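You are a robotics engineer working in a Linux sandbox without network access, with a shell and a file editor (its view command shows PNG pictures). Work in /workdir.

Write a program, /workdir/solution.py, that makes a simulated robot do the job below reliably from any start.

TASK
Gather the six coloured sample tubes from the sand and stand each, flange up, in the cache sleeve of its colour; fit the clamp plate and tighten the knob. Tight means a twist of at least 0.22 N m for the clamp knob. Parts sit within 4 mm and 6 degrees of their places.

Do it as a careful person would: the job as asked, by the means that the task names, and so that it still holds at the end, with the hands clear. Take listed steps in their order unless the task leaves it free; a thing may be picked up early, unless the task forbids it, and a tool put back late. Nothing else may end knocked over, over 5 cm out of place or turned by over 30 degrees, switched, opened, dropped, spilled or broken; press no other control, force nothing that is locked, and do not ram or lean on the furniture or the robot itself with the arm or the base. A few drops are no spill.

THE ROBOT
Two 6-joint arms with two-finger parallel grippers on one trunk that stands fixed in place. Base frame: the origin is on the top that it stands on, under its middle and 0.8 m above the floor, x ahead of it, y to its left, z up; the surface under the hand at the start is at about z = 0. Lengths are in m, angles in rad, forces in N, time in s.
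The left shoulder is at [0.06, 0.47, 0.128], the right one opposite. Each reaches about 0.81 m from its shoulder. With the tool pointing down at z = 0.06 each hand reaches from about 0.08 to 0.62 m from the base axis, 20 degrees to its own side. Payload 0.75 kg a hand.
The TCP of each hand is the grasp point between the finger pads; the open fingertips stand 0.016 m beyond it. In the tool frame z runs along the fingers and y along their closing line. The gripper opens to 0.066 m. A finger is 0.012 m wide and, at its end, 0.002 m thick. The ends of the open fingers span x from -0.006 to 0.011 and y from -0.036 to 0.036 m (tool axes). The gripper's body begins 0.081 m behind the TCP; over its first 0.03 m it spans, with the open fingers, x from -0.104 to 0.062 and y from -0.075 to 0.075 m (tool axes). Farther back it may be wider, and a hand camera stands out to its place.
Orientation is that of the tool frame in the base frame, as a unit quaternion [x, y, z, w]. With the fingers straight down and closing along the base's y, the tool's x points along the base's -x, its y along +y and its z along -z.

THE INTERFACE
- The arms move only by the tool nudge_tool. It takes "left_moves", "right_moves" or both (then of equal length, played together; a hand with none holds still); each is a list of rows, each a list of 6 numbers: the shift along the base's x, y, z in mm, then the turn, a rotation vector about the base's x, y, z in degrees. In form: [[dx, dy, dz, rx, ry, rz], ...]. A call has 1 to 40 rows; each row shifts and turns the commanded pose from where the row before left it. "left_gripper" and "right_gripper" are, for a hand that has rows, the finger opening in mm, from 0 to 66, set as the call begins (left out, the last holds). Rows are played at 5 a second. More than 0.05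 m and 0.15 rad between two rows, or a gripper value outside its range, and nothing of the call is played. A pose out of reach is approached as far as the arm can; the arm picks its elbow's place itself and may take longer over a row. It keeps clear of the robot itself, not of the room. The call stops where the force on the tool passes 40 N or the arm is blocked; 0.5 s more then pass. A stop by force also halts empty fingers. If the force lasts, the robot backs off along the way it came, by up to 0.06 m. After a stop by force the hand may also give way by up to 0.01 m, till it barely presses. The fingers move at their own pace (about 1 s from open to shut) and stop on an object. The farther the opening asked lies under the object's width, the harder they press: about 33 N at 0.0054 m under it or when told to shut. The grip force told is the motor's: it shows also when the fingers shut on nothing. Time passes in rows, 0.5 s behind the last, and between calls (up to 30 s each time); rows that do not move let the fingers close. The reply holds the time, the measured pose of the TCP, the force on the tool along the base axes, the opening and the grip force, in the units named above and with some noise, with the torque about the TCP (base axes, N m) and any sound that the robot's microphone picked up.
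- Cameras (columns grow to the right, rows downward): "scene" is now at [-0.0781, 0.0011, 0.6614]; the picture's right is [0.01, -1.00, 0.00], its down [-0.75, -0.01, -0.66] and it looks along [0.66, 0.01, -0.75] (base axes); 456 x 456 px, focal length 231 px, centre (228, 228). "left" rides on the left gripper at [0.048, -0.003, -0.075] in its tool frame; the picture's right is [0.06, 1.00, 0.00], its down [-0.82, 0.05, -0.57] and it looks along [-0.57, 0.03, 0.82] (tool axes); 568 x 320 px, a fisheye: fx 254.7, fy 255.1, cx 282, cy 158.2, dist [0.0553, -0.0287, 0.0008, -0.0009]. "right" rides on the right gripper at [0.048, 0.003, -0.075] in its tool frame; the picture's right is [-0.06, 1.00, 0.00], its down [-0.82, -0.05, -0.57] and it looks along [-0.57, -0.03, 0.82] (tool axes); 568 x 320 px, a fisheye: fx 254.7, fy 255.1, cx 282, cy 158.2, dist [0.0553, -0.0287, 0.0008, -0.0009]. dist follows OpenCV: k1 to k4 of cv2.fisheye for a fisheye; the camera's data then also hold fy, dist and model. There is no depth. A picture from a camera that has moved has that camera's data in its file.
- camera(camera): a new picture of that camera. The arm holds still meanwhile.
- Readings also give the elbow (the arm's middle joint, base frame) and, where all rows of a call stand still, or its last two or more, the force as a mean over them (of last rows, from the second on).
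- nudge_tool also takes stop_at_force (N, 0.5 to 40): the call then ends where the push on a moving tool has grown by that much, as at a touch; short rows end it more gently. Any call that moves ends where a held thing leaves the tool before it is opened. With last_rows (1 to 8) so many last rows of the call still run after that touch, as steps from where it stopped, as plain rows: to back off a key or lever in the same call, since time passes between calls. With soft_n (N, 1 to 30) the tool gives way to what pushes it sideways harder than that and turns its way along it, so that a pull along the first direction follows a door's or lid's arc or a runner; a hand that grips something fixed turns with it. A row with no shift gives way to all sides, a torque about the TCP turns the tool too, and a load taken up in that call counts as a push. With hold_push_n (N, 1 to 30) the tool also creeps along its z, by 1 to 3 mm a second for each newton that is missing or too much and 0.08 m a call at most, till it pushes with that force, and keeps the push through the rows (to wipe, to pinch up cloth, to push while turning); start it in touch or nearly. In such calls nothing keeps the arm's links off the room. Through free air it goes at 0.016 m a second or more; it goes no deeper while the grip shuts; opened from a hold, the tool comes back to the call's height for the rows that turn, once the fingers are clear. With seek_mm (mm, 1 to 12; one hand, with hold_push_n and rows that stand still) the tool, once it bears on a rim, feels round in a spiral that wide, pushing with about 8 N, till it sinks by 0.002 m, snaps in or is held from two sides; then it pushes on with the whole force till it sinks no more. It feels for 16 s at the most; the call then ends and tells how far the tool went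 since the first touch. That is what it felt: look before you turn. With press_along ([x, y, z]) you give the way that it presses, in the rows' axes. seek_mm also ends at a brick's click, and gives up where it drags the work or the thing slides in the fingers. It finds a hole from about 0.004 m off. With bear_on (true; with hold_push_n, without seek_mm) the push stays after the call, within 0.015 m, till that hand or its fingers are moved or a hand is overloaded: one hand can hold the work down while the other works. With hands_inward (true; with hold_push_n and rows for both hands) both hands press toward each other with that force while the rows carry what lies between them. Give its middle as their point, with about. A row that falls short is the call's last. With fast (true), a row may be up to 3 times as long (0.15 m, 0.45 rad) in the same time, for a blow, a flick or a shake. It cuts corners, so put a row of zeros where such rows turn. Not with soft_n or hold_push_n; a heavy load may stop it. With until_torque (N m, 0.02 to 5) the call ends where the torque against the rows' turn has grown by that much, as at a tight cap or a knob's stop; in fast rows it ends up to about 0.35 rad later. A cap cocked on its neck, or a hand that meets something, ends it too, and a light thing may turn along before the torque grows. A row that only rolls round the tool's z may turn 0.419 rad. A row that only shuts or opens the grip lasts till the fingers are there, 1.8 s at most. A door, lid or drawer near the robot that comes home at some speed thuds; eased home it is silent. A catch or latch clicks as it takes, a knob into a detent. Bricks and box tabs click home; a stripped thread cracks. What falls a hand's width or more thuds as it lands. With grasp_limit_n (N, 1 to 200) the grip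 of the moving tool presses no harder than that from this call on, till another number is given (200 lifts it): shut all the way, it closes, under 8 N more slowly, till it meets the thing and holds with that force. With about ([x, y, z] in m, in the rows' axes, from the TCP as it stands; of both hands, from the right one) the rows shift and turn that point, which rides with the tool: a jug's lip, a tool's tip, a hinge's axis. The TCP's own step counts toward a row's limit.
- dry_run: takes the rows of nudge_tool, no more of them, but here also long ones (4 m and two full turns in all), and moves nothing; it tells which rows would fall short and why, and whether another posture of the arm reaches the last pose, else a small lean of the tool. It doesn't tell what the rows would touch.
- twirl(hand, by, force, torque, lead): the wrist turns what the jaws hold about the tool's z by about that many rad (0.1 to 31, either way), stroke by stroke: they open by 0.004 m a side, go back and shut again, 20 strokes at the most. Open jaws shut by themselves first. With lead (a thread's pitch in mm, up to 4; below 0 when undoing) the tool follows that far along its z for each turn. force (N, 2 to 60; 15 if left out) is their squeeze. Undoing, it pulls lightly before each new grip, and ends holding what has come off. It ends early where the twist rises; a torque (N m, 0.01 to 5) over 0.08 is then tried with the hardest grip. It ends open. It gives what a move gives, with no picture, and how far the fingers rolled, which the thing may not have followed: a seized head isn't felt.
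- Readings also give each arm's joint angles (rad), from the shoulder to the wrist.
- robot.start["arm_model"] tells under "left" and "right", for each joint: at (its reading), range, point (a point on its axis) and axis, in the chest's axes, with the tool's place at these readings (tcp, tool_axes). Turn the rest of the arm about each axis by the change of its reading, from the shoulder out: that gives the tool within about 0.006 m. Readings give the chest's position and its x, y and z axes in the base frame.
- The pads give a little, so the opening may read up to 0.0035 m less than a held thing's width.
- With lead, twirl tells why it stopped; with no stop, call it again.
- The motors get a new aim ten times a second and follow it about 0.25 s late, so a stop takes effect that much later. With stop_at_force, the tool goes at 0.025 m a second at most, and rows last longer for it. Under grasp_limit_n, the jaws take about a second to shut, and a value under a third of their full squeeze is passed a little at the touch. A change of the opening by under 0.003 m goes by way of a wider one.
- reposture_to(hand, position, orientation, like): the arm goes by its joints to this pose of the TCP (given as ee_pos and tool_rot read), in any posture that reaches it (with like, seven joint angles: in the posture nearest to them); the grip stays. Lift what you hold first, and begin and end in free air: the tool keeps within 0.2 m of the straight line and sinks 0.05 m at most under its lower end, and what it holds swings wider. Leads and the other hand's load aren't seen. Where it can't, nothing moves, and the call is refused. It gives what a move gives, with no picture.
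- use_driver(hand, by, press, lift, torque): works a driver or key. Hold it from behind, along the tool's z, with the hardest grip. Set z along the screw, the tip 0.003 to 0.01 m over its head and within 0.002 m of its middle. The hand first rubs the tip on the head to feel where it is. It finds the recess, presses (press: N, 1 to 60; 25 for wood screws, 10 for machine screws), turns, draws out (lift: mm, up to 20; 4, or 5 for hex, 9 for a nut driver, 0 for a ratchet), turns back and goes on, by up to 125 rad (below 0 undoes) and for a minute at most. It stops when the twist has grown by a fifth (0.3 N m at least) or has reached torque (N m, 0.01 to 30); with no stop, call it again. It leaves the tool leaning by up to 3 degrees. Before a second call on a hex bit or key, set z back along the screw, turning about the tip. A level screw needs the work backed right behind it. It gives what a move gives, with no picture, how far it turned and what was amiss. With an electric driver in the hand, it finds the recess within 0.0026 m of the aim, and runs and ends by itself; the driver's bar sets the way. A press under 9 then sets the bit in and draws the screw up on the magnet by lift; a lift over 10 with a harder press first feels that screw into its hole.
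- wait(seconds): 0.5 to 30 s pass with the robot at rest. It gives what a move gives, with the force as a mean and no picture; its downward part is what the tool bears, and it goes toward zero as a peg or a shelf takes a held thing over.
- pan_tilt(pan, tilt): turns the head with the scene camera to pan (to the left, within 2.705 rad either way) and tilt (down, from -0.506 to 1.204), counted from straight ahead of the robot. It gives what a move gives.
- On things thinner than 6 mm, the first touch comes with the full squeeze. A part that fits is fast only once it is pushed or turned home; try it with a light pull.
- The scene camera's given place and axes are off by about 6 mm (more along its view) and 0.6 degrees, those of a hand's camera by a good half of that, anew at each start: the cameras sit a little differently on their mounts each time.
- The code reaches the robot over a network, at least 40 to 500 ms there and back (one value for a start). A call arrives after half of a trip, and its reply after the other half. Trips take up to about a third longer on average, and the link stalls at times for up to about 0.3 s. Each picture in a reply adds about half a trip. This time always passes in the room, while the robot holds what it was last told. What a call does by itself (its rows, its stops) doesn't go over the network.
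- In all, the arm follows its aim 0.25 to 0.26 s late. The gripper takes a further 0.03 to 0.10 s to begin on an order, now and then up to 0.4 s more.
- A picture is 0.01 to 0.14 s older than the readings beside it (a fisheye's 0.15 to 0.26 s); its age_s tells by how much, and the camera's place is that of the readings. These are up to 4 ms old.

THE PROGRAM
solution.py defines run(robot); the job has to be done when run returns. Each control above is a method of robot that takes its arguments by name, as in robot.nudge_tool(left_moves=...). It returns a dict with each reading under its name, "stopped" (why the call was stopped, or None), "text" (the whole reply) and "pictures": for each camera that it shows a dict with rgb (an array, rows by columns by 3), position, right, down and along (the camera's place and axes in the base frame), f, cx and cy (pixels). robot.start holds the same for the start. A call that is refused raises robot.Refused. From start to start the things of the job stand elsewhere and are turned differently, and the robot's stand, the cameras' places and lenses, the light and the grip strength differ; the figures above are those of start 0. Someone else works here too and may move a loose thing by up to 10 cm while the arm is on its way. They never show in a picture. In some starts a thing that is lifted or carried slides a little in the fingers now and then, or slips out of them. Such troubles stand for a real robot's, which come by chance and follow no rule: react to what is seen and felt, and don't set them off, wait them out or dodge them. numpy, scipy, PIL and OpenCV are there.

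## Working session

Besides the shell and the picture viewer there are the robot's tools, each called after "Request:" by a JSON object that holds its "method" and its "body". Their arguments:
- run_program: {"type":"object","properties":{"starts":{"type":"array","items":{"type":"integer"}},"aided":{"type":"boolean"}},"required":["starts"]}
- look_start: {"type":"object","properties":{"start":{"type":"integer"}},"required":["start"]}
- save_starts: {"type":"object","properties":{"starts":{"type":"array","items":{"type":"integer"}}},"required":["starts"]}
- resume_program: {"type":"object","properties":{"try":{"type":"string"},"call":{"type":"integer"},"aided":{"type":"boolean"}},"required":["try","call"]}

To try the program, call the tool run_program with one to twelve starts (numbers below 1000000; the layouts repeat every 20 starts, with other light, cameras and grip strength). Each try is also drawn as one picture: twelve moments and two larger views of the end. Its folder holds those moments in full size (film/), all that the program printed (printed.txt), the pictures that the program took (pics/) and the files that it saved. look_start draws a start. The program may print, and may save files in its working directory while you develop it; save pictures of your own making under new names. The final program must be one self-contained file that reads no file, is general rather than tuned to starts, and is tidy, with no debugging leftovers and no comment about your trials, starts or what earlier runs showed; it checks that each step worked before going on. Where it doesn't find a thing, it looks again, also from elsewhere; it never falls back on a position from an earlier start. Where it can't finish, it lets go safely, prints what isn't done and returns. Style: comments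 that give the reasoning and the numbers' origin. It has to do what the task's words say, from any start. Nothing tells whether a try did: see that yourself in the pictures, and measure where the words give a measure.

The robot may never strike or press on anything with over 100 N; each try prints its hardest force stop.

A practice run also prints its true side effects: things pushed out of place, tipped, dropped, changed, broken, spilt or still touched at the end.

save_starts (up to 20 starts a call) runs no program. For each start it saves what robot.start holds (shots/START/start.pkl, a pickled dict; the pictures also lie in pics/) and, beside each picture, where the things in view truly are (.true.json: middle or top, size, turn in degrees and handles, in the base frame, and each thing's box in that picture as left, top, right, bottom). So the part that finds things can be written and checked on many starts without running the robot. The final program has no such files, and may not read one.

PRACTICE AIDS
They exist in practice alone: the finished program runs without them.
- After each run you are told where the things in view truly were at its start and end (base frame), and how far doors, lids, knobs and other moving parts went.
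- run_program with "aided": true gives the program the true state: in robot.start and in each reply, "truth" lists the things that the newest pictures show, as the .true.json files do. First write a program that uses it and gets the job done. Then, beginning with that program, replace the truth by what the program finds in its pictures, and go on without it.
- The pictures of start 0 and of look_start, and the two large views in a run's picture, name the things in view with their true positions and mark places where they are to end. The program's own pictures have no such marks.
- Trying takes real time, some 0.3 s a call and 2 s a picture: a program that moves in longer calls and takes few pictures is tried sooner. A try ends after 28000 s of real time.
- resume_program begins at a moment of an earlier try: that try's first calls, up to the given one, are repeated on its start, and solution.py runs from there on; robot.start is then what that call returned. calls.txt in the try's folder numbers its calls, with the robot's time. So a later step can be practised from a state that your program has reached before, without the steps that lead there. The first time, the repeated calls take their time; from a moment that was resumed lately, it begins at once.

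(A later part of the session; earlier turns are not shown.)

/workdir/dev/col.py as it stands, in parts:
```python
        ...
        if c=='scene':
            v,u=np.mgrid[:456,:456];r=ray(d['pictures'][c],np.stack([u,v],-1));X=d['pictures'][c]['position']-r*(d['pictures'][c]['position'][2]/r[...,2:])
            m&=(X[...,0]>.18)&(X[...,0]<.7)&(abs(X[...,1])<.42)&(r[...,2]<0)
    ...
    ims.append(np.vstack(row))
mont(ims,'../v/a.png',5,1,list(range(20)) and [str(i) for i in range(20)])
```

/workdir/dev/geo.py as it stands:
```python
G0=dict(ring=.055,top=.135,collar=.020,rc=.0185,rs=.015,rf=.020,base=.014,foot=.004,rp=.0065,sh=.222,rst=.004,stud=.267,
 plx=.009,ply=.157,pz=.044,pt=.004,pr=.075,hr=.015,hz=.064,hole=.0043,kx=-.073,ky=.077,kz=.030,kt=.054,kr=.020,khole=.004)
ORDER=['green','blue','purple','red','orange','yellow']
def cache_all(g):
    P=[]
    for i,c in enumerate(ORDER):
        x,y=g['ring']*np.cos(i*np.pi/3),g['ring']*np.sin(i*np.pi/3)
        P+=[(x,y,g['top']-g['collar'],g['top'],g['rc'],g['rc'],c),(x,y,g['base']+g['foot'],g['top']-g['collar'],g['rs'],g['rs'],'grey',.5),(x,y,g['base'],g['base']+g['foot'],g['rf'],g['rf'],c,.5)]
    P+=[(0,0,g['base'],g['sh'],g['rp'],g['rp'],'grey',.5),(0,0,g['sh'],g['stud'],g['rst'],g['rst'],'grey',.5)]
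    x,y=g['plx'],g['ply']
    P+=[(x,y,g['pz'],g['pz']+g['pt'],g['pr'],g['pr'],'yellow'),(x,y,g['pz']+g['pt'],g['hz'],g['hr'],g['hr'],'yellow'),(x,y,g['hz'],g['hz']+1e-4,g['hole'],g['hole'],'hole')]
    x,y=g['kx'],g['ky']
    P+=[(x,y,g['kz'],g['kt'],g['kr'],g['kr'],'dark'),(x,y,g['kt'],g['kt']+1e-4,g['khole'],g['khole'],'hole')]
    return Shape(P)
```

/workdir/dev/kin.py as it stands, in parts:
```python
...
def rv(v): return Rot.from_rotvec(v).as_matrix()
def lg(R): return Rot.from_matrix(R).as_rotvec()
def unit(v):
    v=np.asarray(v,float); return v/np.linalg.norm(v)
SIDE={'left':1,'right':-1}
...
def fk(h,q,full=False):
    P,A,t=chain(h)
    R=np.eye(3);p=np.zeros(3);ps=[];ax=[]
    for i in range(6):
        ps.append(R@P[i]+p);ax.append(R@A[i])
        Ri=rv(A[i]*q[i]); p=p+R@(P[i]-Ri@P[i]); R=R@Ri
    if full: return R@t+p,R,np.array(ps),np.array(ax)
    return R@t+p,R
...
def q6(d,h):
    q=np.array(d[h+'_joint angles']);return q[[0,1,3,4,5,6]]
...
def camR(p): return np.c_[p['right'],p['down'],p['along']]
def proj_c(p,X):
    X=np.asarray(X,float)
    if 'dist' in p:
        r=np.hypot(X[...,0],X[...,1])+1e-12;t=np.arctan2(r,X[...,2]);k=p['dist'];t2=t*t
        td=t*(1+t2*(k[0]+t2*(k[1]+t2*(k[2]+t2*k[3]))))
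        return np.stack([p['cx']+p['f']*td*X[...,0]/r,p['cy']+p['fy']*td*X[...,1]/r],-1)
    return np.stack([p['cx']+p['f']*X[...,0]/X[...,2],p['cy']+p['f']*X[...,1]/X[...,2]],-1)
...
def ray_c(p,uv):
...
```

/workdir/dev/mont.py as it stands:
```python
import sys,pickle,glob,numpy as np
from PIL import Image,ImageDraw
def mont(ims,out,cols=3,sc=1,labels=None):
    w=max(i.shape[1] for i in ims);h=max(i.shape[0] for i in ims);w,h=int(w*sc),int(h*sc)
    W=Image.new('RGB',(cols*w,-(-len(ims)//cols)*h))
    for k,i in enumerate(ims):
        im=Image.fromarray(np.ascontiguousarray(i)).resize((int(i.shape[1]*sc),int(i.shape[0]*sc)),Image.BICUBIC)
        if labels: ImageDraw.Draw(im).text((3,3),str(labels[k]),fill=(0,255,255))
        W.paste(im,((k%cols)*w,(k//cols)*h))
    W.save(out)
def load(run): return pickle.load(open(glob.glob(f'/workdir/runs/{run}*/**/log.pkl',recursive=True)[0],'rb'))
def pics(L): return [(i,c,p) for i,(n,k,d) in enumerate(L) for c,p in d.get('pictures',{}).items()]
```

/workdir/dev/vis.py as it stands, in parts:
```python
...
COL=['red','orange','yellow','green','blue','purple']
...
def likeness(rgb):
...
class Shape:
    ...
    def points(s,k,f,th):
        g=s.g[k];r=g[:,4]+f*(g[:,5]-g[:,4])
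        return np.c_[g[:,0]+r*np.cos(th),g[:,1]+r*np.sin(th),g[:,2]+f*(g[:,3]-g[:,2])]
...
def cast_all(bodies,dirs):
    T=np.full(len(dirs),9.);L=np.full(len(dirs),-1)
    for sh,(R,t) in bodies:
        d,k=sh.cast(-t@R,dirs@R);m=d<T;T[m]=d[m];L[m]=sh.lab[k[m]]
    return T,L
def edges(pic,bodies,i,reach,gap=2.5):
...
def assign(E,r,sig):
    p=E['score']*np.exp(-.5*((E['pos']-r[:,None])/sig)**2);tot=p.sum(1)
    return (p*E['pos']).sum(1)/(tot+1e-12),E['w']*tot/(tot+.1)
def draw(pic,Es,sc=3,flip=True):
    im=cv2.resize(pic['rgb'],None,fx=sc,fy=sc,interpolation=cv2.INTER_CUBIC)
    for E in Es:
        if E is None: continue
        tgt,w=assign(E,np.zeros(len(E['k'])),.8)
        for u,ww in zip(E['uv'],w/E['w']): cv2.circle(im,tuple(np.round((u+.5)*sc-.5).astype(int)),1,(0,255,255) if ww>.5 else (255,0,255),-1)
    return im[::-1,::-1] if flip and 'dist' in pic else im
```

View /workdir/v/a.png

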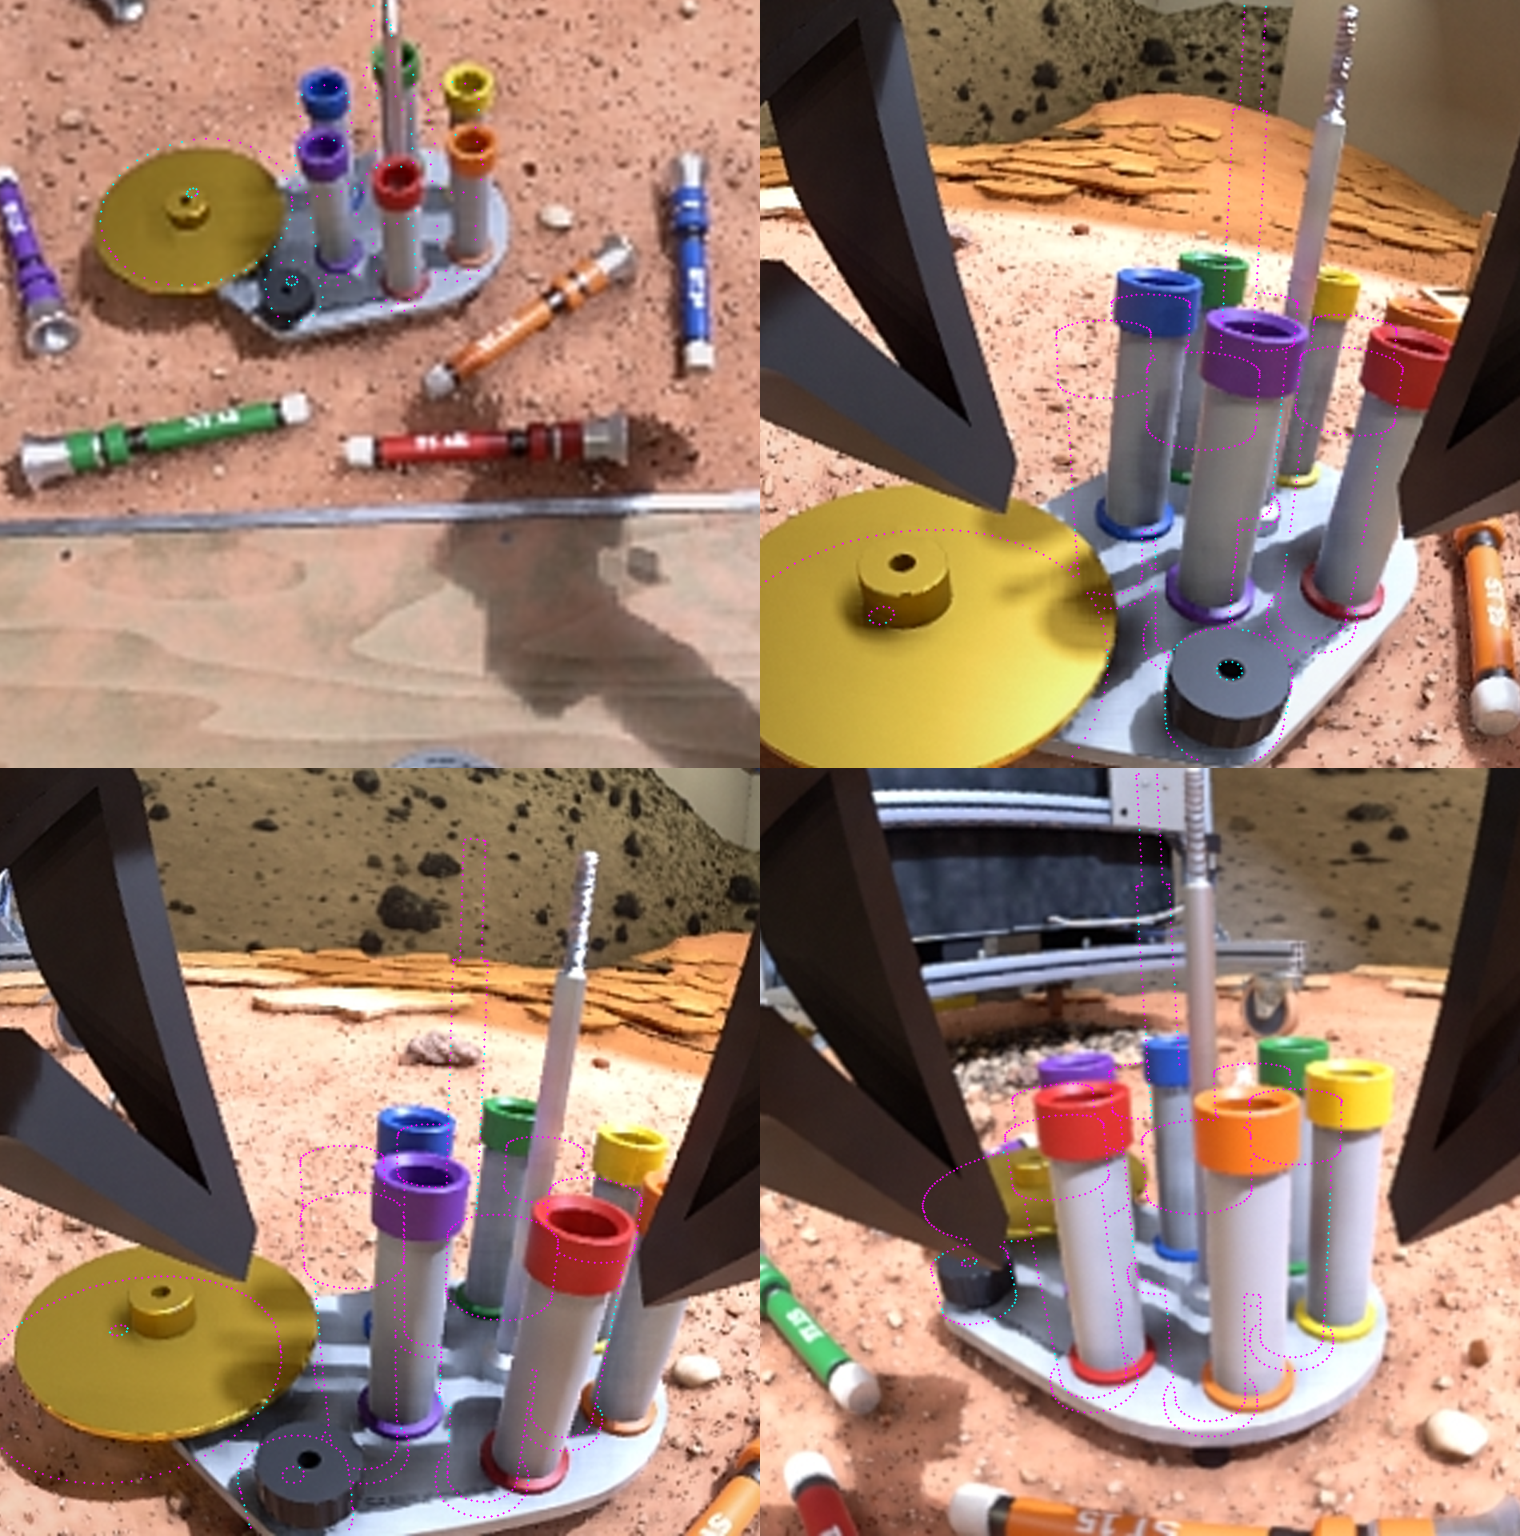

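```bash
cd /workdir/dev; cat >> vis.py <<'EOF'
def maps(pic):
    if 'like' not in pic: pic['like']=likeness(pic['rgb'].astype(np.float32)/255)
    return pic['like']
def coarse(pic,bodies,span):
    H,W=pic['rgb'].shape[:2];st=2
    v,u=np.mgrid[0:H:st,0:W:st];L=cast_all(bodies,ray_c(pic,np.stack([u,v],-1).reshape(-1,2)))[1].reshape(u.shape)
    m=span//st;S=0
    for i,c in enumerate(COL):
        T=(L==i).astype(np.float32)
        if T.sum()<4: continue
        ring=cv2.dilate(T,np.ones((5,5)))-T
        img=cv2.copyMakeBorder(np.ascontiguousarray(maps(pic)[c][::st,::st],np.float32),m,m,m,m,cv2.BORDER_CONSTANT)
        S=S+cv2.matchTemplate(img,T-.5*ring,cv2.TM_CCORR)/(T.sum()+30)
    j,i=np.unravel_index(np.argmax(S),S.shape);sh=np.array([i-m,j-m])*st
    c=np.array([u[(L>=0)&(L<6)].mean(),v[(L>=0)&(L<6)].mean()])
    a,b=ray_c(pic,c),ray_c(pic,c+sh)
    return rv(np.cross(a,b)),S.max()
def move(P,d): # small motion in the camera frame
    R=rv(d[:3]);return R@P[0],R@P[1]+d[3:]
def fit1(pic,sh,P,prior=(.05,.01),reaches=(12,8,4,3)):
    for reach in reaches:
        E=edges(pic,[(sh,P)],0,reach);x=np.zeros(6)
        def res(x):
            R,t=move(P,x);return ((proj_c(pic,E['X']@R.T+t)-E['uv'])*E['n']).sum(1)
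        J=np.stack([(res(e*1e-5))/1e-5 for e in np.eye(6)],1);r=res(x)
        for sig in np.geomspace(reach/2,max(.6,reach/6),8):
            tg,w=assign(E,J@x,sig)
            x=np.linalg.solve(J.T@(J*w[:,None])/sig**2/10+np.diag([prior[0]**-2]*3+[prior[1]**-2]*3),J.T@(w*tg)/sig**2/10)
        P=move(P,x)
    E=edges(pic,[(sh,P)],0,3);tg,w=assign(E,np.zeros(len(E['k'])),.7)
    return P,w.sum()/E['w'].sum(),E
EOF
cat > cal.py <<'EOF'
def calib(V,build,G,free,its=6,reach=3,sig=.7,verbose=True):
    G=dict(G)
    for it in range(its):
        sh=build(G);shs=[build({**G,k:G[k]+1e-5}) for k in free];n=len(free)
        A=np.eye(n)*1e4;b=np.zeros(n);qs=[]
        for v in V:
            pic=v['pic'];v['P'],q,E=fit1(pic,sh,v['P'],reaches=(reach,));qs.append(q)
            E=edges(pic,[(sh,v['P'])],0,reach)
            def res(P,s): return ((proj_c(pic,s.points(E['k'],E['f'],E['th'])@P[0].T+P[1])-E['uv'])*E['n']).sum(1)
            Jc=np.stack([res(move(v['P'],e*1e-5),sh)/1e-5 for e in np.eye(6)],1)
            Jg=np.stack([res(v['P'],s)/1e-5 for s in shs],1)
            tg,w=assign(E,np.zeros(len(E['k'])),sig)
            Hcc=Jc.T@(Jc*w[:,None])+np.eye(6)*1e2;Hcg=Jc.T@(Jg*w[:,None]);K=np.linalg.solve(Hcc,Hcg)
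            A+=Jg.T@(Jg*w[:,None])-Hcg.T@K;b+=Jg.T@(w*tg)-K.T@(Jc.T@(w*tg))
        x=np.linalg.solve(A,b)
        for k,d in zip(free,x):G[k]+=d
    if verbose: print(np.round(qs,2));print({k:round(float(G[k])*1000,2) for k in G})
    return G
EOF
cat > t.py <<'EOF'
for f in ['kin','vis','geo','cal']: exec(open(f+'.py').read())
from mont import *
L=load('003');P={i:p for i,c,p in pics(L) if i>3}
G0.update(top=.142,base=.022)
sh=cache_all(G0);C=np.array([.45,.025,0])
V=[]
for i,p in P.items():
    Rc=camR(p);T=(Rc.T,Rc.T@(C-p['position']))
    R,s=coarse(p,[(sh,T)],50);T=(R@T[0],R@T[1])
    T,q,E=fit1(p,sh,T);V.append(dict(i=i,pic=p,P=T))
free=[k for k in G0 if k not in('pz','pr','plx','stud')]
G=calib(V,cache_all,G0,free,6,8,2.5)
G=calib(V,cache_all,G,free,8,4,1.2)
G=calib(V,cache_all,G,free+['stud'],8,3,.7)
pickle.dump((G,[(v['i'],v['P']) for v in V]),open('c1.pkl','wb'))
ims=[];sh=cache_all(G)
for v in V:
    if v['i'] in [7,11,17,36]:
        ims.append(draw(v['pic'],[edges(v['pic'],[(sh,v['P'])],0,3)])[:,300:1250])
mont(ims,'../v/a.png',2,.8)
EOF
time python3 t.py
```

```text
[0.58 0.56 0.54 0.54 0.56 0.65 0.56 0.56 0.58 0.61 0.61 0.54 0.55 0.62 0.61 0.62 0.62 0.62 0.62 0.64 0.74 0.69 0.62]
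{'ring': 56.65, 'top': 145.25, 'collar': 18.06, 'rc': 15.98, 'rs': 13.89, 'rf': 17.71, 'base': 35.1, 'foot': 4.14, 'rp': 5.57, 'sh': 224.13, 'rst': 2.86, 'stud': 267.0, 'plx': 9.0, 'ply': 159.46, 'pz': 44.0, 'pt': -0.31, 'pr': 75.0, 'hr': 16.47, 'hz': 58.46, 'hole': 4.18, 'kx': -75.42, 'ky': 81.15, 'kz': 37.31, 'kt': 57.8, 'kr': 19.72, 'khole': 0.86}
[0.69 0.65 0.67 0.67 0.7  0.69 0.65 0.65 0.71 0.7  0.69 0.6  0.7  0.68 0.67 0.67 0.66 0.69 0.68 0.69 0.77 0.72 0.7 ]
{'ring': 56.53, 'top': 146.18, 'collar': 18.23, 'rc': 16.07, 'rs': 13.59, 'rf': 17.67, 'base': 35.34, 'foot': 4.56, 'rp': 5.52, 'sh': 225.2, 'rst': 3.24, 'stud': 267.0, 'plx': 9.0, 'ply': 158.73, 'pz': 44.0, 'pt': 1.22, 'pr': 75.0, 'hr': 18.67, 'hz': 58.99, 'hole': 4.22, 'kx': -76.81, 'ky': 82.36, 'kz': 39.91, 'kt': 57.04, 'kr': 18.6, 'khole': 3.73}
[0.69 0.64 0.69 0.69 0.71 0.69 0.63 0.63 0.71 0.71 0.7  0.6  0.71 0.68 0.67 0.67 0.67 0.68 0.67 0.68 0.77 0.72 0.69]
{'ring': 57.03, 'top': 147.07, 'collar': 18.32, 'rc': 16.32, 'rs': 13.7, 'rf': 17.83, 'base': 35.07, 'foot': 4.86, 'rp': 5.62, 'sh': 226.94, 'rst': 3.35, 'stud': 268.41, 'plx': 9.0, 'ply': 159.39, 'pz': 44.0, 'pt': -0.88, 'pr': 75.0, 'hr': 20.39, 'hz': 58.67, 'hole': 4.41, 'kx': -77.64, 'ky': 83.1, 'kz': 41.65, 'kt': 57.27, 'kr': 18.73, 'khole': 3.77}
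real	1m7.086s
user	1m5.525s
sys	0m1.621s
```

View /workdir/v/a.png

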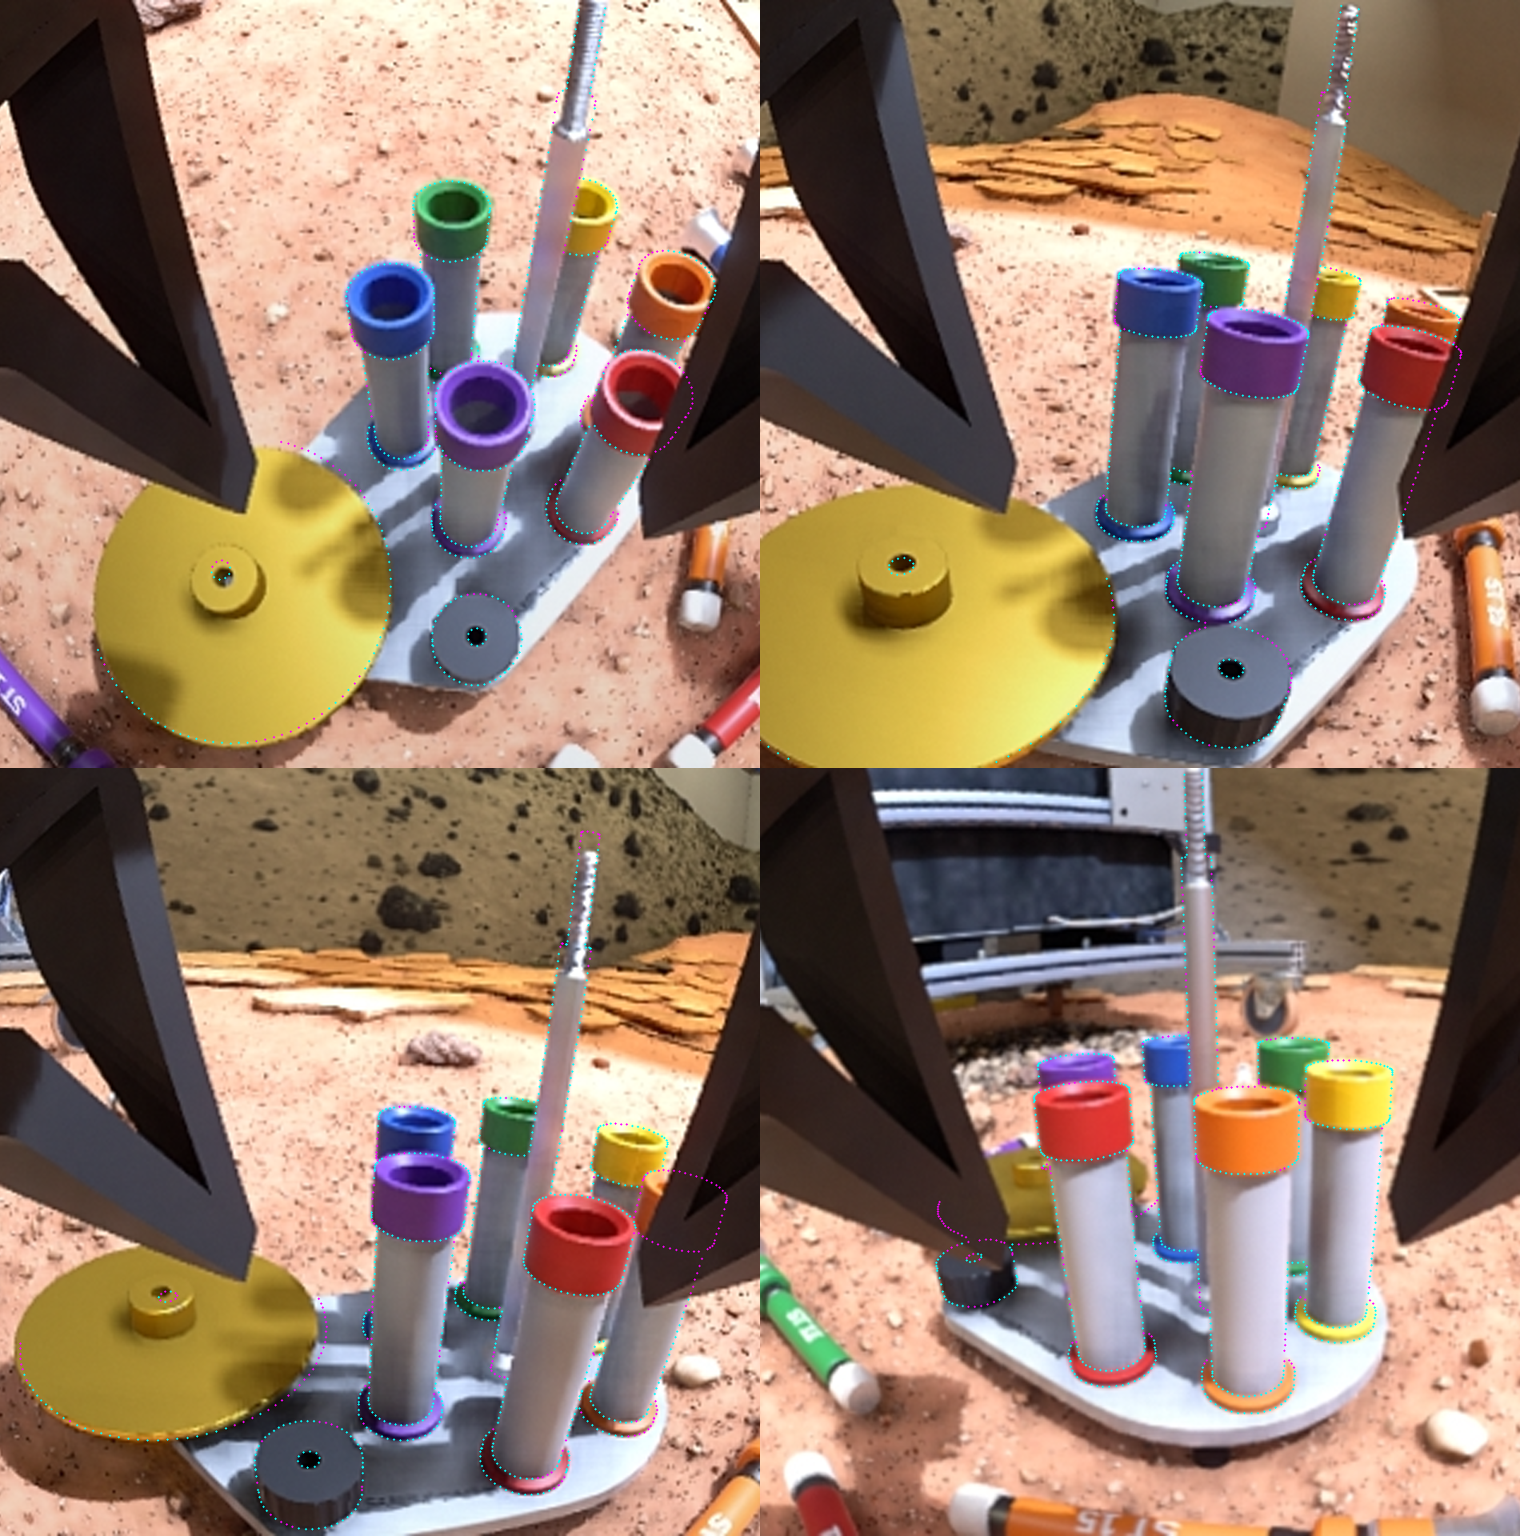

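```bash
cd /workdir/dev; cat > t.py <<'EOF'
for f in ['kin','vis','geo','cal']: exec(open(f+'.py').read())
from mont import *
L=load('003');P={i:p for i,c,p in pics(L) if i>3}
G,VV=pickle.load(open('c1.pkl','rb'))
V=[dict(i=i,pic=P[i],P=T) for i,T in VV]
G.update(pt=.004,hz=.064,kz=.030,kt=.054,kr=.02,sh=.219,stud=.265,hr=.015,base=.030,plx=.005)
def build(g):
    g=dict(g);g['kx']=g['plx']-.082;g['ky']=g['ply']-.080;return cache_all(g)
free=[k for k in G0 if k not in('pz','pr','hz','kz','kt','kx','ky','hr','stud','pt','kr')]
G=calib(V,build,G,free,6,6,2)
G=calib(V,build,G,free,8,4,1.2)
G=calib(V,build,G,free+['stud','pt','kr'],10,3,.7)
pickle.dump((G,[(v['i'],v['P']) for v in V]),open('c2.pkl','wb'))
ims=[];sh=build(G)
for v in V:
    if v['i'] in [7,11,17,36]:
        ims.append(draw(v['pic'],[edges(v['pic'],[(sh,v['P'])],0,3)])[:,300:1250])
mont(ims,'../v/a.png',2,.8)
EOF
time python3 t.py
```

```text
[0.72 0.69 0.71 0.68 0.73 0.7  0.67 0.65 0.74 0.73 0.68 0.67 0.74 0.72 0.66 0.66 0.69 0.72 0.7  0.69 0.77 0.71 0.7 ]
{'ring': 60.28, 'top': 147.25, 'collar': 19.4, 'rc': 17.05, 'rs': 14.61, 'rf': 18.83, 'base': 30.15, 'foot': 4.37, 'rp': 6.08, 'sh': 221.06, 'rst': 3.34, 'stud': 265.0, 'plx': -0.28, 'ply': 167.92, 'pz': 44.0, 'pt': 4.0, 'pr': 75.0, 'hr': 15.0, 'hz': 64.0, 'hole': 4.36, 'kx': -77.64, 'ky': 83.1, 'kz': 30.0, 'kt': 54.0, 'kr': 20.0, 'khole': 3.79}
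[0.72 0.69 0.71 0.69 0.74 0.7  0.67 0.65 0.74 0.73 0.69 0.67 0.74 0.72 0.66 0.66 0.69 0.73 0.7  0.7  0.77 0.72 0.69]
{'ring': 60.28, 'top': 147.94, 'collar': 19.47, 'rc': 17.13, 'rs': 14.45, 'rf': 18.84, 'base': 30.07, 'foot': 4.76, 'rp': 5.97, 'sh': 221.25, 'rst': 3.53, 'stud': 265.0, 'plx': -0.25, 'ply': 167.86, 'pz': 44.0, 'pt': 4.0, 'pr': 75.0, 'hr': 15.0, 'hz': 64.0, 'hole': 4.5, 'kx': -77.64, 'ky': 83.1, 'kz': 30.0, 'kt': 54.0, 'kr': 20.0, 'khole': 3.97}
[0.72 0.7  0.71 0.7  0.74 0.7  0.68 0.65 0.74 0.73 0.69 0.67 0.74 0.72 0.66 0.66 0.69 0.73 0.71 0.7  0.77 0.72 0.69]
{'ring': 60.13, 'top': 147.6, 'collar': 19.3, 'rc': 17.19, 'rs': 14.4, 'rf': 18.8, 'base': 29.71, 'foot': 5.04, 'rp': 5.93, 'sh': 220.85, 'rst': 3.59, 'stud': 265.33, 'plx': -0.03, 'ply': 167.52, 'pz': 44.0, 'pt': 3.34, 'pr': 75.0, 'hr': 15.0, 'hz': 64.0, 'hole': 4.45, 'kx': -77.64, 'ky': 83.1, 'kz': 30.0, 'kt': 54.0, 'kr': 19.31, 'khole': 3.96}
real	1m28.354s
user	1m23.338s
sys	0m0.512s
```

View /workdir/v/a.png

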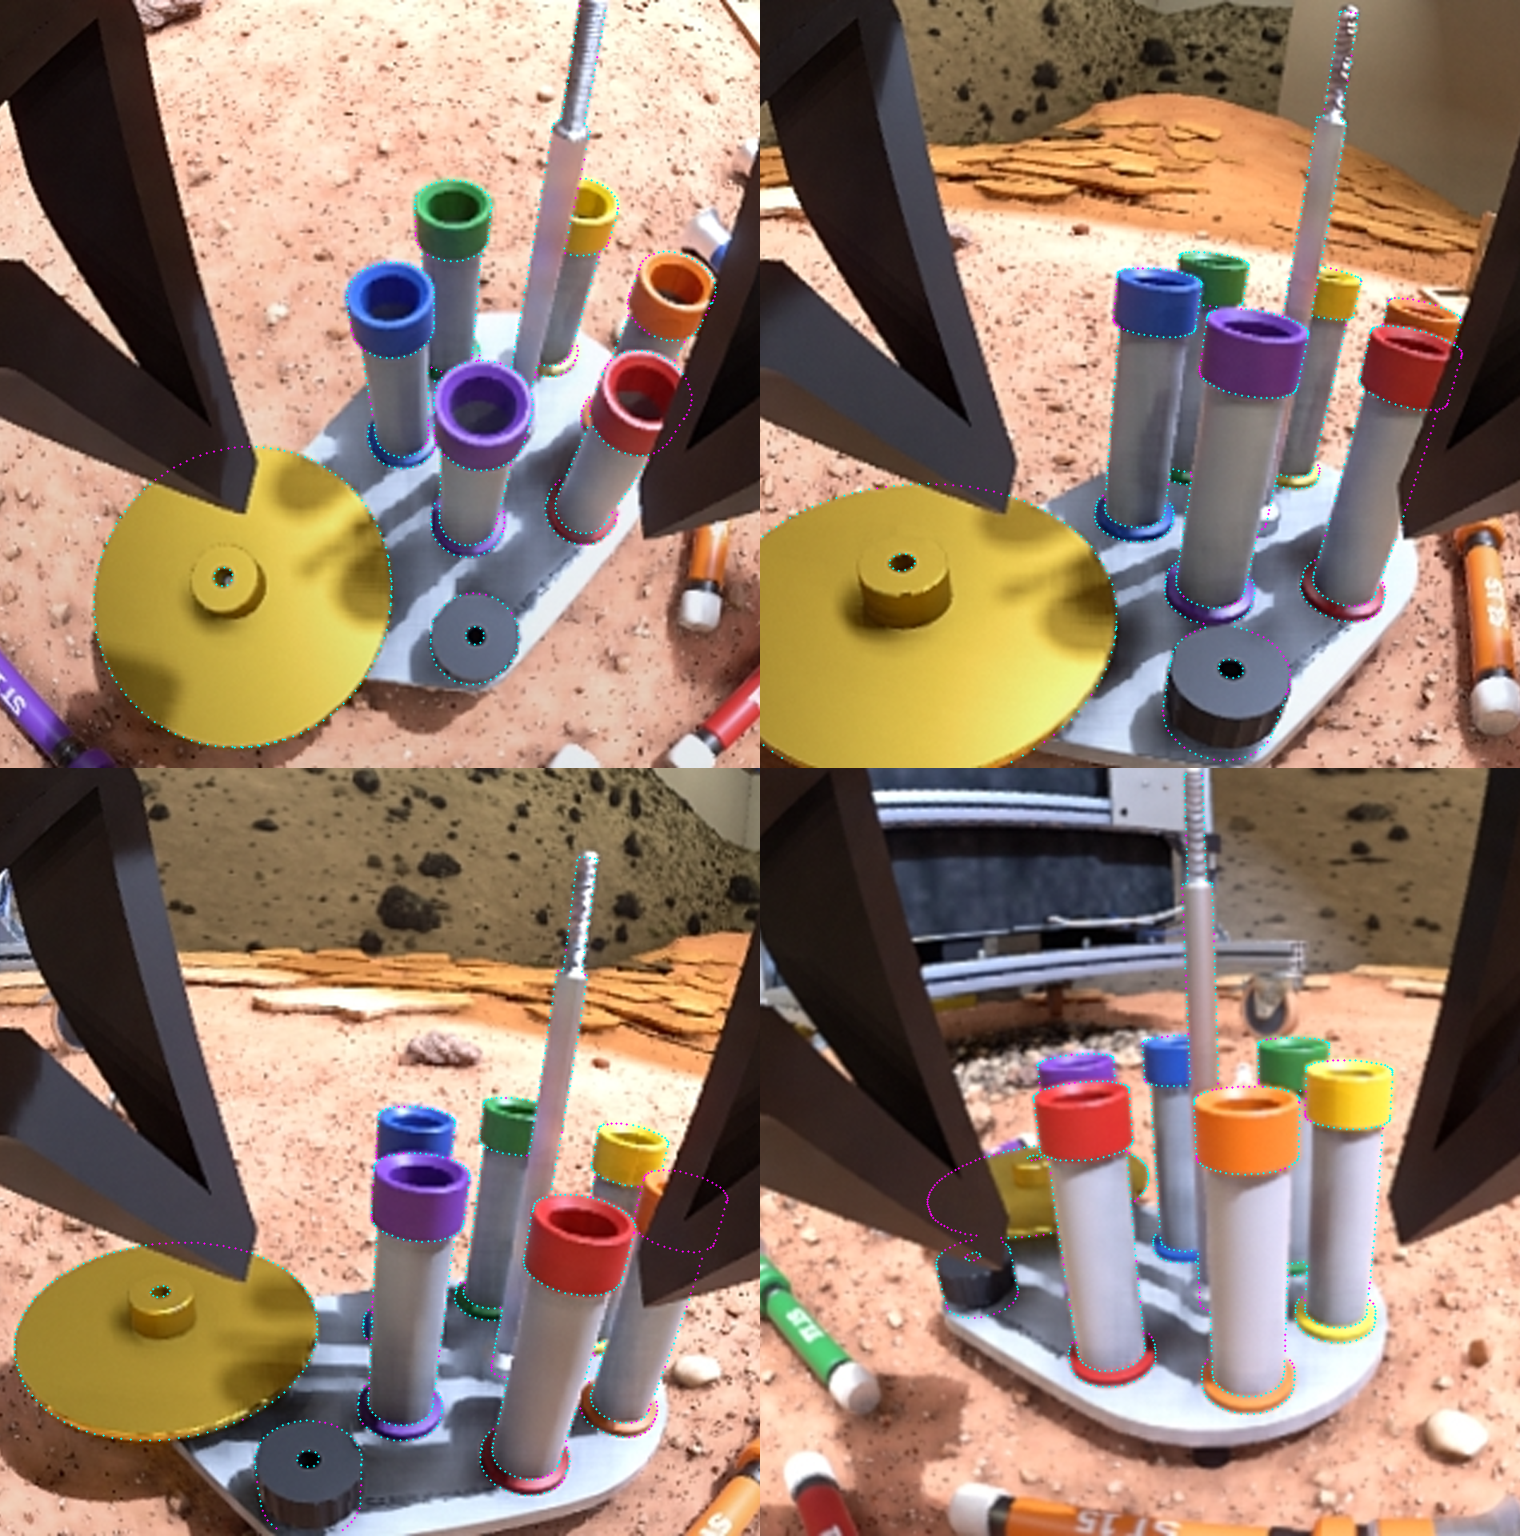

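```bash
cd /workdir/dev; cat > t.py <<'EOF'
for f in ['kin','vis','geo','cal']: exec(open(f+'.py').read())
from mont import *
L=load('003');P={i:p for i,c,p in pics(L) if i>3}
G,VV=pickle.load(open('c2.pkl','rb'))
V=[dict(i=i,pic=P[i],P=T) for i,T in VV]
for i in range(6):
    G[f'x{i}']=0;G[f'y{i}']=0
G['kx']=-.082;G['ky']=.0876
def build(g):
    s=cache_all(g)
    for i in range(6): s.g[3*i:3*i+3,0]+=g[f'x{i}'];s.g[3*i:3*i+3,1]+=g[f'y{i}']
    return s
free=[k for k in G if k not in('pz','pr','hz','kz','kt','hr','ring','plx')]
G=calib(V,build,G,free,6,3,1.)
G=calib(V,build,G,free,4,3,.7)
# intrinsics
sh=build(G)
for grp in (V[:13],V[13:]):
  for it in range(4):
    A=np.eye(4)*1e-3;b=np.zeros(4)
    for v in grp:
        pic=v['pic'];v['P'],q,E=fit1(pic,sh,v['P'],reaches=(3,))
        def res(P,p): return ((proj_c(p,E['X']@P[0].T+P[1])-E['uv'])*E['n']).sum(1)
        Jc=np.stack([res(move(v['P'],e*1e-5),pic)/1e-5 for e in np.eye(6)],1)
        Jg=np.stack([res(v['P'],{**pic,k:pic[k]+1e-3})/1e-3 for k in('f','fy','cx','cy')],1)
        tg,w=assign(E,np.zeros(len(E['k'])),.8)
        Hcc=Jc.T@(Jc*w[:,None]);Hcg=Jc.T@(Jg*w[:,None]);K=np.linalg.solve(Hcc,Hcg)
        A+=Jg.T@(Jg*w[:,None])-Hcg.T@K;b+=Jg.T@(w*tg)-K.T@(Jc.T@(w*tg))
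    x=np.linalg.solve(A,b)
    for v in grp:
        for k,d in zip(('f','fy','cx','cy'),x): v['pic'][k]+=d
  print([pic[k] for k in('f','fy','cx','cy')],np.sqrt(np.diag(np.linalg.inv(A))))
EOF
time python3 t.py
```

```text
[0.73 0.7  0.72 0.7  0.74 0.71 0.68 0.65 0.75 0.73 0.69 0.67 0.74 0.72 0.66 0.66 0.7  0.73 0.71 0.7  0.77 0.72 0.69]
{'ring': 60.13, 'top': 147.84, 'collar': 19.42, 'rc': 17.18, 'rs': 14.45, 'rf': 18.84, 'base': 29.79, 'foot': 4.93, 'rp': 5.95, 'sh': 221.19, 'rst': 3.55, 'stud': 267.9, 'plx': -0.03, 'ply': 167.93, 'pz': 44.0, 'pt': 3.58, 'pr': 75.0, 'hr': 15.0, 'hz': 64.0, 'hole': 4.48, 'kx': -82.46, 'ky': 87.38, 'kz': 30.0, 'kt': 54.0, 'kr': 19.44, 'khole': 3.98, 'x0': 0.25, 'y0': 0.05, 'x1': 0.25, 'y1': 0.05, 'x2': -0.07, 'y2': 0.02, 'x3': -0.1, 'y3': -0.14, 'x4': -0.0, 'y4': -0.17, 'x5': 0.23, 'y5': -0.04}
[0.73 0.7  0.72 0.7  0.74 0.71 0.68 0.66 0.74 0.73 0.69 0.67 0.74 0.72 0.66 0.66 0.69 0.73 0.7  0.7  0.77 0.72 0.69]
{'ring': 60.13, 'top': 147.95, 'collar': 19.35, 'rc': 17.23, 'rs': 14.44, 'rf': 18.85, 'base': 29.82, 'foot': 5.06, 'rp': 5.94, 'sh': 221.36, 'rst': 3.58, 'stud': 267.99, 'plx': -0.03, 'ply': 167.9, 'pz': 44.0, 'pt': 3.65, 'pr': 75.0, 'hr': 15.0, 'hz': 64.0, 'hole': 4.47, 'kx': -82.41, 'ky': 87.28, 'kz': 30.0, 'kt': 54.0, 'kr': 19.48, 'khole': 3.98, 'x0': 0.26, 'y0': 0.09, 'x1': 0.23, 'y1': 0.04, 'x2': -0.09, 'y2': -0.02, 'x3': -0.05, 'y3': -0.14, 'x4': 0.05, 'y4': -0.17, 'x5': 0.26, 'y5': -0.06}
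[np.float64(254.72347700687155), np.float64(255.13453117261975), np.float64(281.9352238444682), np.float64(158.28148342250878)] [0.5192 0.5372 0.8169 0.6864]
[np.float64(253.80597800217495), np.float64(254.23292301600486), np.float64(282.1038912145114), np.float64(159.86479880953473)] [0.5543 0.5514 1.0776 1.2669]
real	0m39.848s
user	0m39.365s
sys	0m0.229s
```

```bash
cd /workdir/dev; cat >> geo.py <<'EOF'
G1={**G0,**{k:v/1000 for k,v in {'ring': 60, 'top': 147.8, 'collar': 19.4, 'rc': 17.2, 'rs': 14.4, 'rf': 18.8, 'base': 30, 'foot': 4.9, 'rp': 5.95, 'sh': 221, 'rst': 3.6, 'stud': 267, 'plx': 0, 'ply': 167.5, 'pt': 3.7, 'hole': 4.5, 'kx': -82.2, 'ky': 87.2, 'kr': 19.5, 'khole': 4}.items()}}
MOUNT={h:(np.c_[unit([.06*s,.9982,0]),np.cross(unit([-.5742,.0345*s,.818]),unit([.06*s,.9982,0])),unit([-.5742,.0345*s,.818])],np.array([.0479,-.0028*s,-.0749 if s>0 else -.0741])) for h,s in SIDE.items()}
EOF
cat > t.py <<'EOF'
for f in ['kin','vis','geo','cal']: exec(open(f+'.py').read())
from mont import *
from scipy.optimize import least_squares
L=load('003');P={i:(c,p) for i,c,p in pics(L) if i>3}
G,VV=pickle.load(open('c2.pkl','rb'));sh=cache_all(G1);C=np.array([.459,.0145,0])
D={'left':[],'right':[]}
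for i,T in VV:
    h,pic=P[i];T,q,E=fit1(pic,sh,T,reaches=(3,3,3))
    Rc=T[0].T;pc=C-Rc@T[1];d=L[i][2];q=q6(d,h)
    pt,Rt=fk(h,q)
    print(i,h,q,'dp',(pc-pic['position'])*1000,'rot(tool)',np.degrees(Rt.T@lg(Rc@camR(pic).T)).round(2))
    D[h].append((q,pc,Rc,pic['position'],camR(pic)))
pickle.dump(D,open('d1.pkl','wb'))
def grav(h,q):
    p,R,ps,ax=fk(h,q,True)
    ms=[(1,.8,(ps[1]+ps[2])/2),(2,.35,(ps[2]+ps[3])/2),(3,.4,(ps[3]+ps[4])/2),(4,.12,(ps[4]+ps[5])/2),(5,.5,p-.09*R[:,2])]
    return np.array([sum(np.cross(c-ps[j],[0,0,-9.81*m])@ax[j] for k,m,c in ms if k>=j) for j in range(6)])
for h in D:
  for mode in (0,1,2):
    def res(x):
        o=[]
        for q,pc,Rc,p0,R0 in D[h]:
            pt,Rt=fk(h,q);mR,mt=Rt.T@R0,Rt.T@(p0-pt)
            dq=x[:6]+(x[12:18]*grav(h,q) if mode>=1 else 0)+(x[18:24]*q if mode==2 else 0)
            pt,Rt=fk(h,q+dq)
            o+=[(pt+Rt@(mt+x[6:9])-pc)*1000,lg(Rt@rv(x[9:12])@mR@Rc.T)*300]
        return np.r_[np.concatenate(o),x[:6]/.1*.5,x[6:9]/.004*.5,x[9:12]/.006*.5,x[12:]/.1*.5]
    s=least_squares(res,np.zeros(24));x=s.x;r=s.fun[:-24].reshape(-1,6)
    print(h,mode,'off',np.degrees(x[:6]).round(2),'mount',x[6:9]*1000,np.degrees(x[9:12]).round(2),'sag',np.degrees(x[12:18]).round(2),'gain',x[18:].round(3));print('  rms',r.std(0).round(2))
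    if mode==1: print(r.round(1))
EOF
time python3 t.py
```

```text
Traceback (most recent call last):
  File "/workdir/dev/t.py", line 9, in <module>
    Rc=T[0].T;pc=C-Rc@T[1];d=L[i][2];q=q6(d,h)
                                       ~~^^^^^
  File "<string>", line 40, in q6
KeyError: 'left_joint angles'

real	0m1.682s
user	0m1.485s
sys	0m0.222s
```

```bash
cd /workdir/dev; python3 -c "
from mont import *
L=load('003');print(L[5][2].keys(),L[5][2]['text'])"; sed -i 's/d=L\[i\]\[2\]/d=L[i-1][2]/' t.py; python3 t.py
```

```text
dict_keys(['stopped', 'text', 'taken', 'truth', 'pictures']) taken
5 left [0.831 0.318 0.904 0.014 1.93  0.002] dp [-1.1228 -3.1743  4.6146] rot(tool) [ 0.51  1.05 -9.02]
7 left [0.833 0.492 0.801 0.016 1.864 0.002] dp [-0.7812 -3.5024  4.4689] rot(tool) [ 0.49  1.13 -8.97]
9 left [0.836 0.07  1.506 0.014 1.237 0.   ] dp [-2.3209 -2.8818  3.1962] rot(tool) [ 0.4   0.96 -9.34]
11 left [ 0.838 -0.079  1.99   0.017  0.641 -0.01 ] dp [-2.2864 -3.5151  3.0889] rot(tool) [ 0.22  1.14 -9.62]
13 left [ 0.84  -0.11   2.     0.019  0.487 -0.016] dp [-2.3161 -2.7284  2.4715] rot(tool) [ 0.18  1.06 -9.56]
15 left [ 0.838  0.04   1.552  0.019  0.869 -0.016] dp [-2.1194 -2.7507  3.7399] rot(tool) [ 0.35  1.09 -9.6 ]
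17 left [ 1.229  0.145  1.614 -0.56   1.079  1.148] dp [ 3.1912 -4.2888  2.9   ] rot(tool) [-1.17  0.65 -9.48]
19 left [ 1.255  0.62   0.747 -0.442  1.703  1.347] dp [ 6.7939 -3.2037  3.676 ] rot(tool) [-1.21  0.64 -9.07]
21 left [ 1.103 -0.03   1.632 -0.304  1.119  0.648] dp [ 0.087  -3.1355  2.651 ] rot(tool) [-0.5   0.94 -9.4 ]
23 left [ 0.485  0.051  1.73   0.541  1.014 -1.038] dp [-5.3972 -2.2879  3.2629] rot(tool) [ 1.1   0.1  -9.45]
25 left [ 0.476  0.33   1.257  0.328  1.431 -1.114] dp [-5.9007 -0.6368  2.5684] rot(tool) [ 1.22 -0.15 -9.32]
27 left [0.833 0.721 0.435 0.019 2.171 0.005] dp [-0.4092 -3.5434  4.229 ] rot(tool) [ 0.42  1.04 -8.82]
29 left [ 0.84  -0.129  1.522  0.016  1.415  0.   ] dp [-3.3506 -1.6516  3.1177] rot(tool) [ 0.47  0.81 -9.38]
32 right [0.895 0.524 0.541 0.021 2.084 0.068] dp [-3.7713 -0.9319 -2.0827] rot(tool) [ 0.6  -0.61  0.16]
34 right [ 0.902  0.173  1.358 -0.003  1.281  0.065] dp [-1.9523 -0.9812 -2.897 ] rot(tool) [ 0.51 -0.54 -0.49]
36 right [ 0.915  0.016  1.869 -0.045  0.663  0.099] dp [-1.6044 -1.0458 -3.1238] rot(tool) [ 0.17 -0.54 -0.97]
38 right [ 0.916 -0.005  1.874 -0.073  0.511  0.117] dp [-1.6457 -0.5936 -3.2697] rot(tool) [-0.05 -0.55 -1.01]
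40 right [ 0.909  0.147  1.405 -0.03   0.902  0.072] dp [-1.5033 -0.5598 -2.8033] rot(tool) [ 0.25 -0.51 -0.7 ]
42 right [ 1.264  0.267  1.429 -0.557  1.143  1.143] dp [-4.6232  0.7389 -3.7149] rot(tool) [-0.12 -1.21 -0.67]
44 right [ 1.157  0.094  1.47  -0.319  1.164  0.691] dp [-3.7481 -0.6797 -3.0808] rot(tool) [ 0.12 -1.04 -0.65]
46 right [ 0.574  0.124  1.625  0.503  0.997 -0.92 ] dp [-0.9483 -1.0297 -2.864 ] rot(tool) [ 0.45  0.28 -0.56]
48 right [ 0.559  0.419  1.115  0.323  1.459 -1.021] dp [-0.4271 -0.9713 -2.5588] rot(tool) [ 0.48  0.48 -0.27]
50 right [ 0.915 -0.019  1.389 -0.007  1.438  0.07 ] dp [-2.0876 -1.2213 -2.441 ] rot(tool) [ 0.53 -0.58 -0.35]
left 0 off [-0.49  0.12 -0.29  0.58  1.32  8.7 ] mount [-2.9999  0.9839 -1.4719] [ 0.13 -0.14 -0.03] sag [0. 0. 0. 0. 0. 0.] gain [0. 0. 0. 0. 0. 0.]
  rms [0.38 0.77 0.98 0.43 0.51 0.4 ]
left 1 off [-0.48  0.04 -2.41  0.58  1.32  8.71] mount [-2.8627  1.0801 -1.5322] [ 0.09  0.   -0.04] sag [ 0.    0.02  0.65 -0.63 -0.62  0.  ] gain [0. 0. 0. 0. 0. 0.]
  rms [0.37 0.73 0.76 0.55 0.53 0.41]
[[-0.4 -0.3 -0.8 -0.4  0.  -0. ]
 [-0.4  0.3 -1.1 -0.6  0.1  0.4]
 [ 0.2 -0.5  0.   0.4  0.7  0.2]
 [ 0.   0.3  0.4 -0.4 -1.   0.3]
 [-0.2  0.1  0.7  0.  -0.8  0.9]
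 [-0.4  0.4 -1.2  0.7 -0.7  0.1]
 [-0.3  1.   0.3  0.   0.1 -0.5]
 [-0.8  0.9 -0.6 -0.6 -0.5  0.5]
 [ 0.3 -0.4  0.3  0.5  0.5  0.1]
 [ 0.   0.5  1.  -0.4 -0.   0. ]
 [-0.2  0.5  1.1  0.3  0.  -0.5]
 [-0.5  0.6 -0.7 -0.8  0.3  0.4]
 [ 0.7 -1.9  0.5  1.1  0.7 -0.5]]
left 2 off [-0.53 -0.63 -2.07  0.58  0.62  8.71] mount [-3.2748  1.0557 -0.547 ] [ 0.11 -0.1  -0.04] sag [ 0.    0.15  0.18 -1.05  0.55 -0.  ] gain [ 0.001 -0.     0.013 -0.009  0.011 -0.001]
  rms [0.32 0.57 0.63 0.5  0.53 0.41]
right 0 off [ 0.51  0.05  0.06 -0.93 -0.37  0.24] mount [ 3.6725 -0.7083  0.6894] [-0.09 -0.25  0.  ] sag [0. 0. 0. 0. 0. 0.] gain [0. 0. 0. 0. 0. 0.]
  rms [0.5  0.23 0.44 0.36 0.35 0.29]
right 1 off [ 0.51 -0.03  0.01 -0.93 -0.41  0.24] mount [ 3.9069 -0.7072  0.7163] [-0.09 -0.17  0.  ] sag [-0.    0.02  0.01 -0.34  0.    0.  ] gain [0. 0. 0. 0. 0. 0.]
  rms [0.52 0.22 0.43 0.39 0.3  0.26]
[[ 0.5  0.1  0.3 -0.6 -0.1 -0.1]
 [-0.5 -0.2  0.3 -0.3 -0.4 -0. ]
 [-0.6  0.2  0.1  0.2  0.1 -0.2]
 [-0.5  0.3 -0.1  0.1  0.1 -0.3]
 [-0.7  0.3 -0.6 -0.1 -0.3  0. ]
 [ 0.7 -0.3  0.8  0.7  0.6  0.5]
 [ 0.6  0.2  0.3 -0.1  0.2 -0.1]
 [ 0.3 -0.1 -0.8  0.4  0.3  0.5]
 [ 0.6 -0.1 -0.3  0.3  0.1  0.2]
 [ 0.1 -0.3 -0.  -0.4 -0.4 -0.1]]
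right 2 off [ 0.28 -0.49  0.28 -0.92  0.    0.24] mount [ 3.4566 -0.7808  1.3895] [-0.08 -0.19  0.01] sag [ 0.    0.09 -0.05  0.71 -0.53 -0.  ] gain [ 0.005 -0.005 -0.     0.01  -0.004  0.001]
  rms [0.42 0.31 0.42 0.3  0.37 0.24]
```

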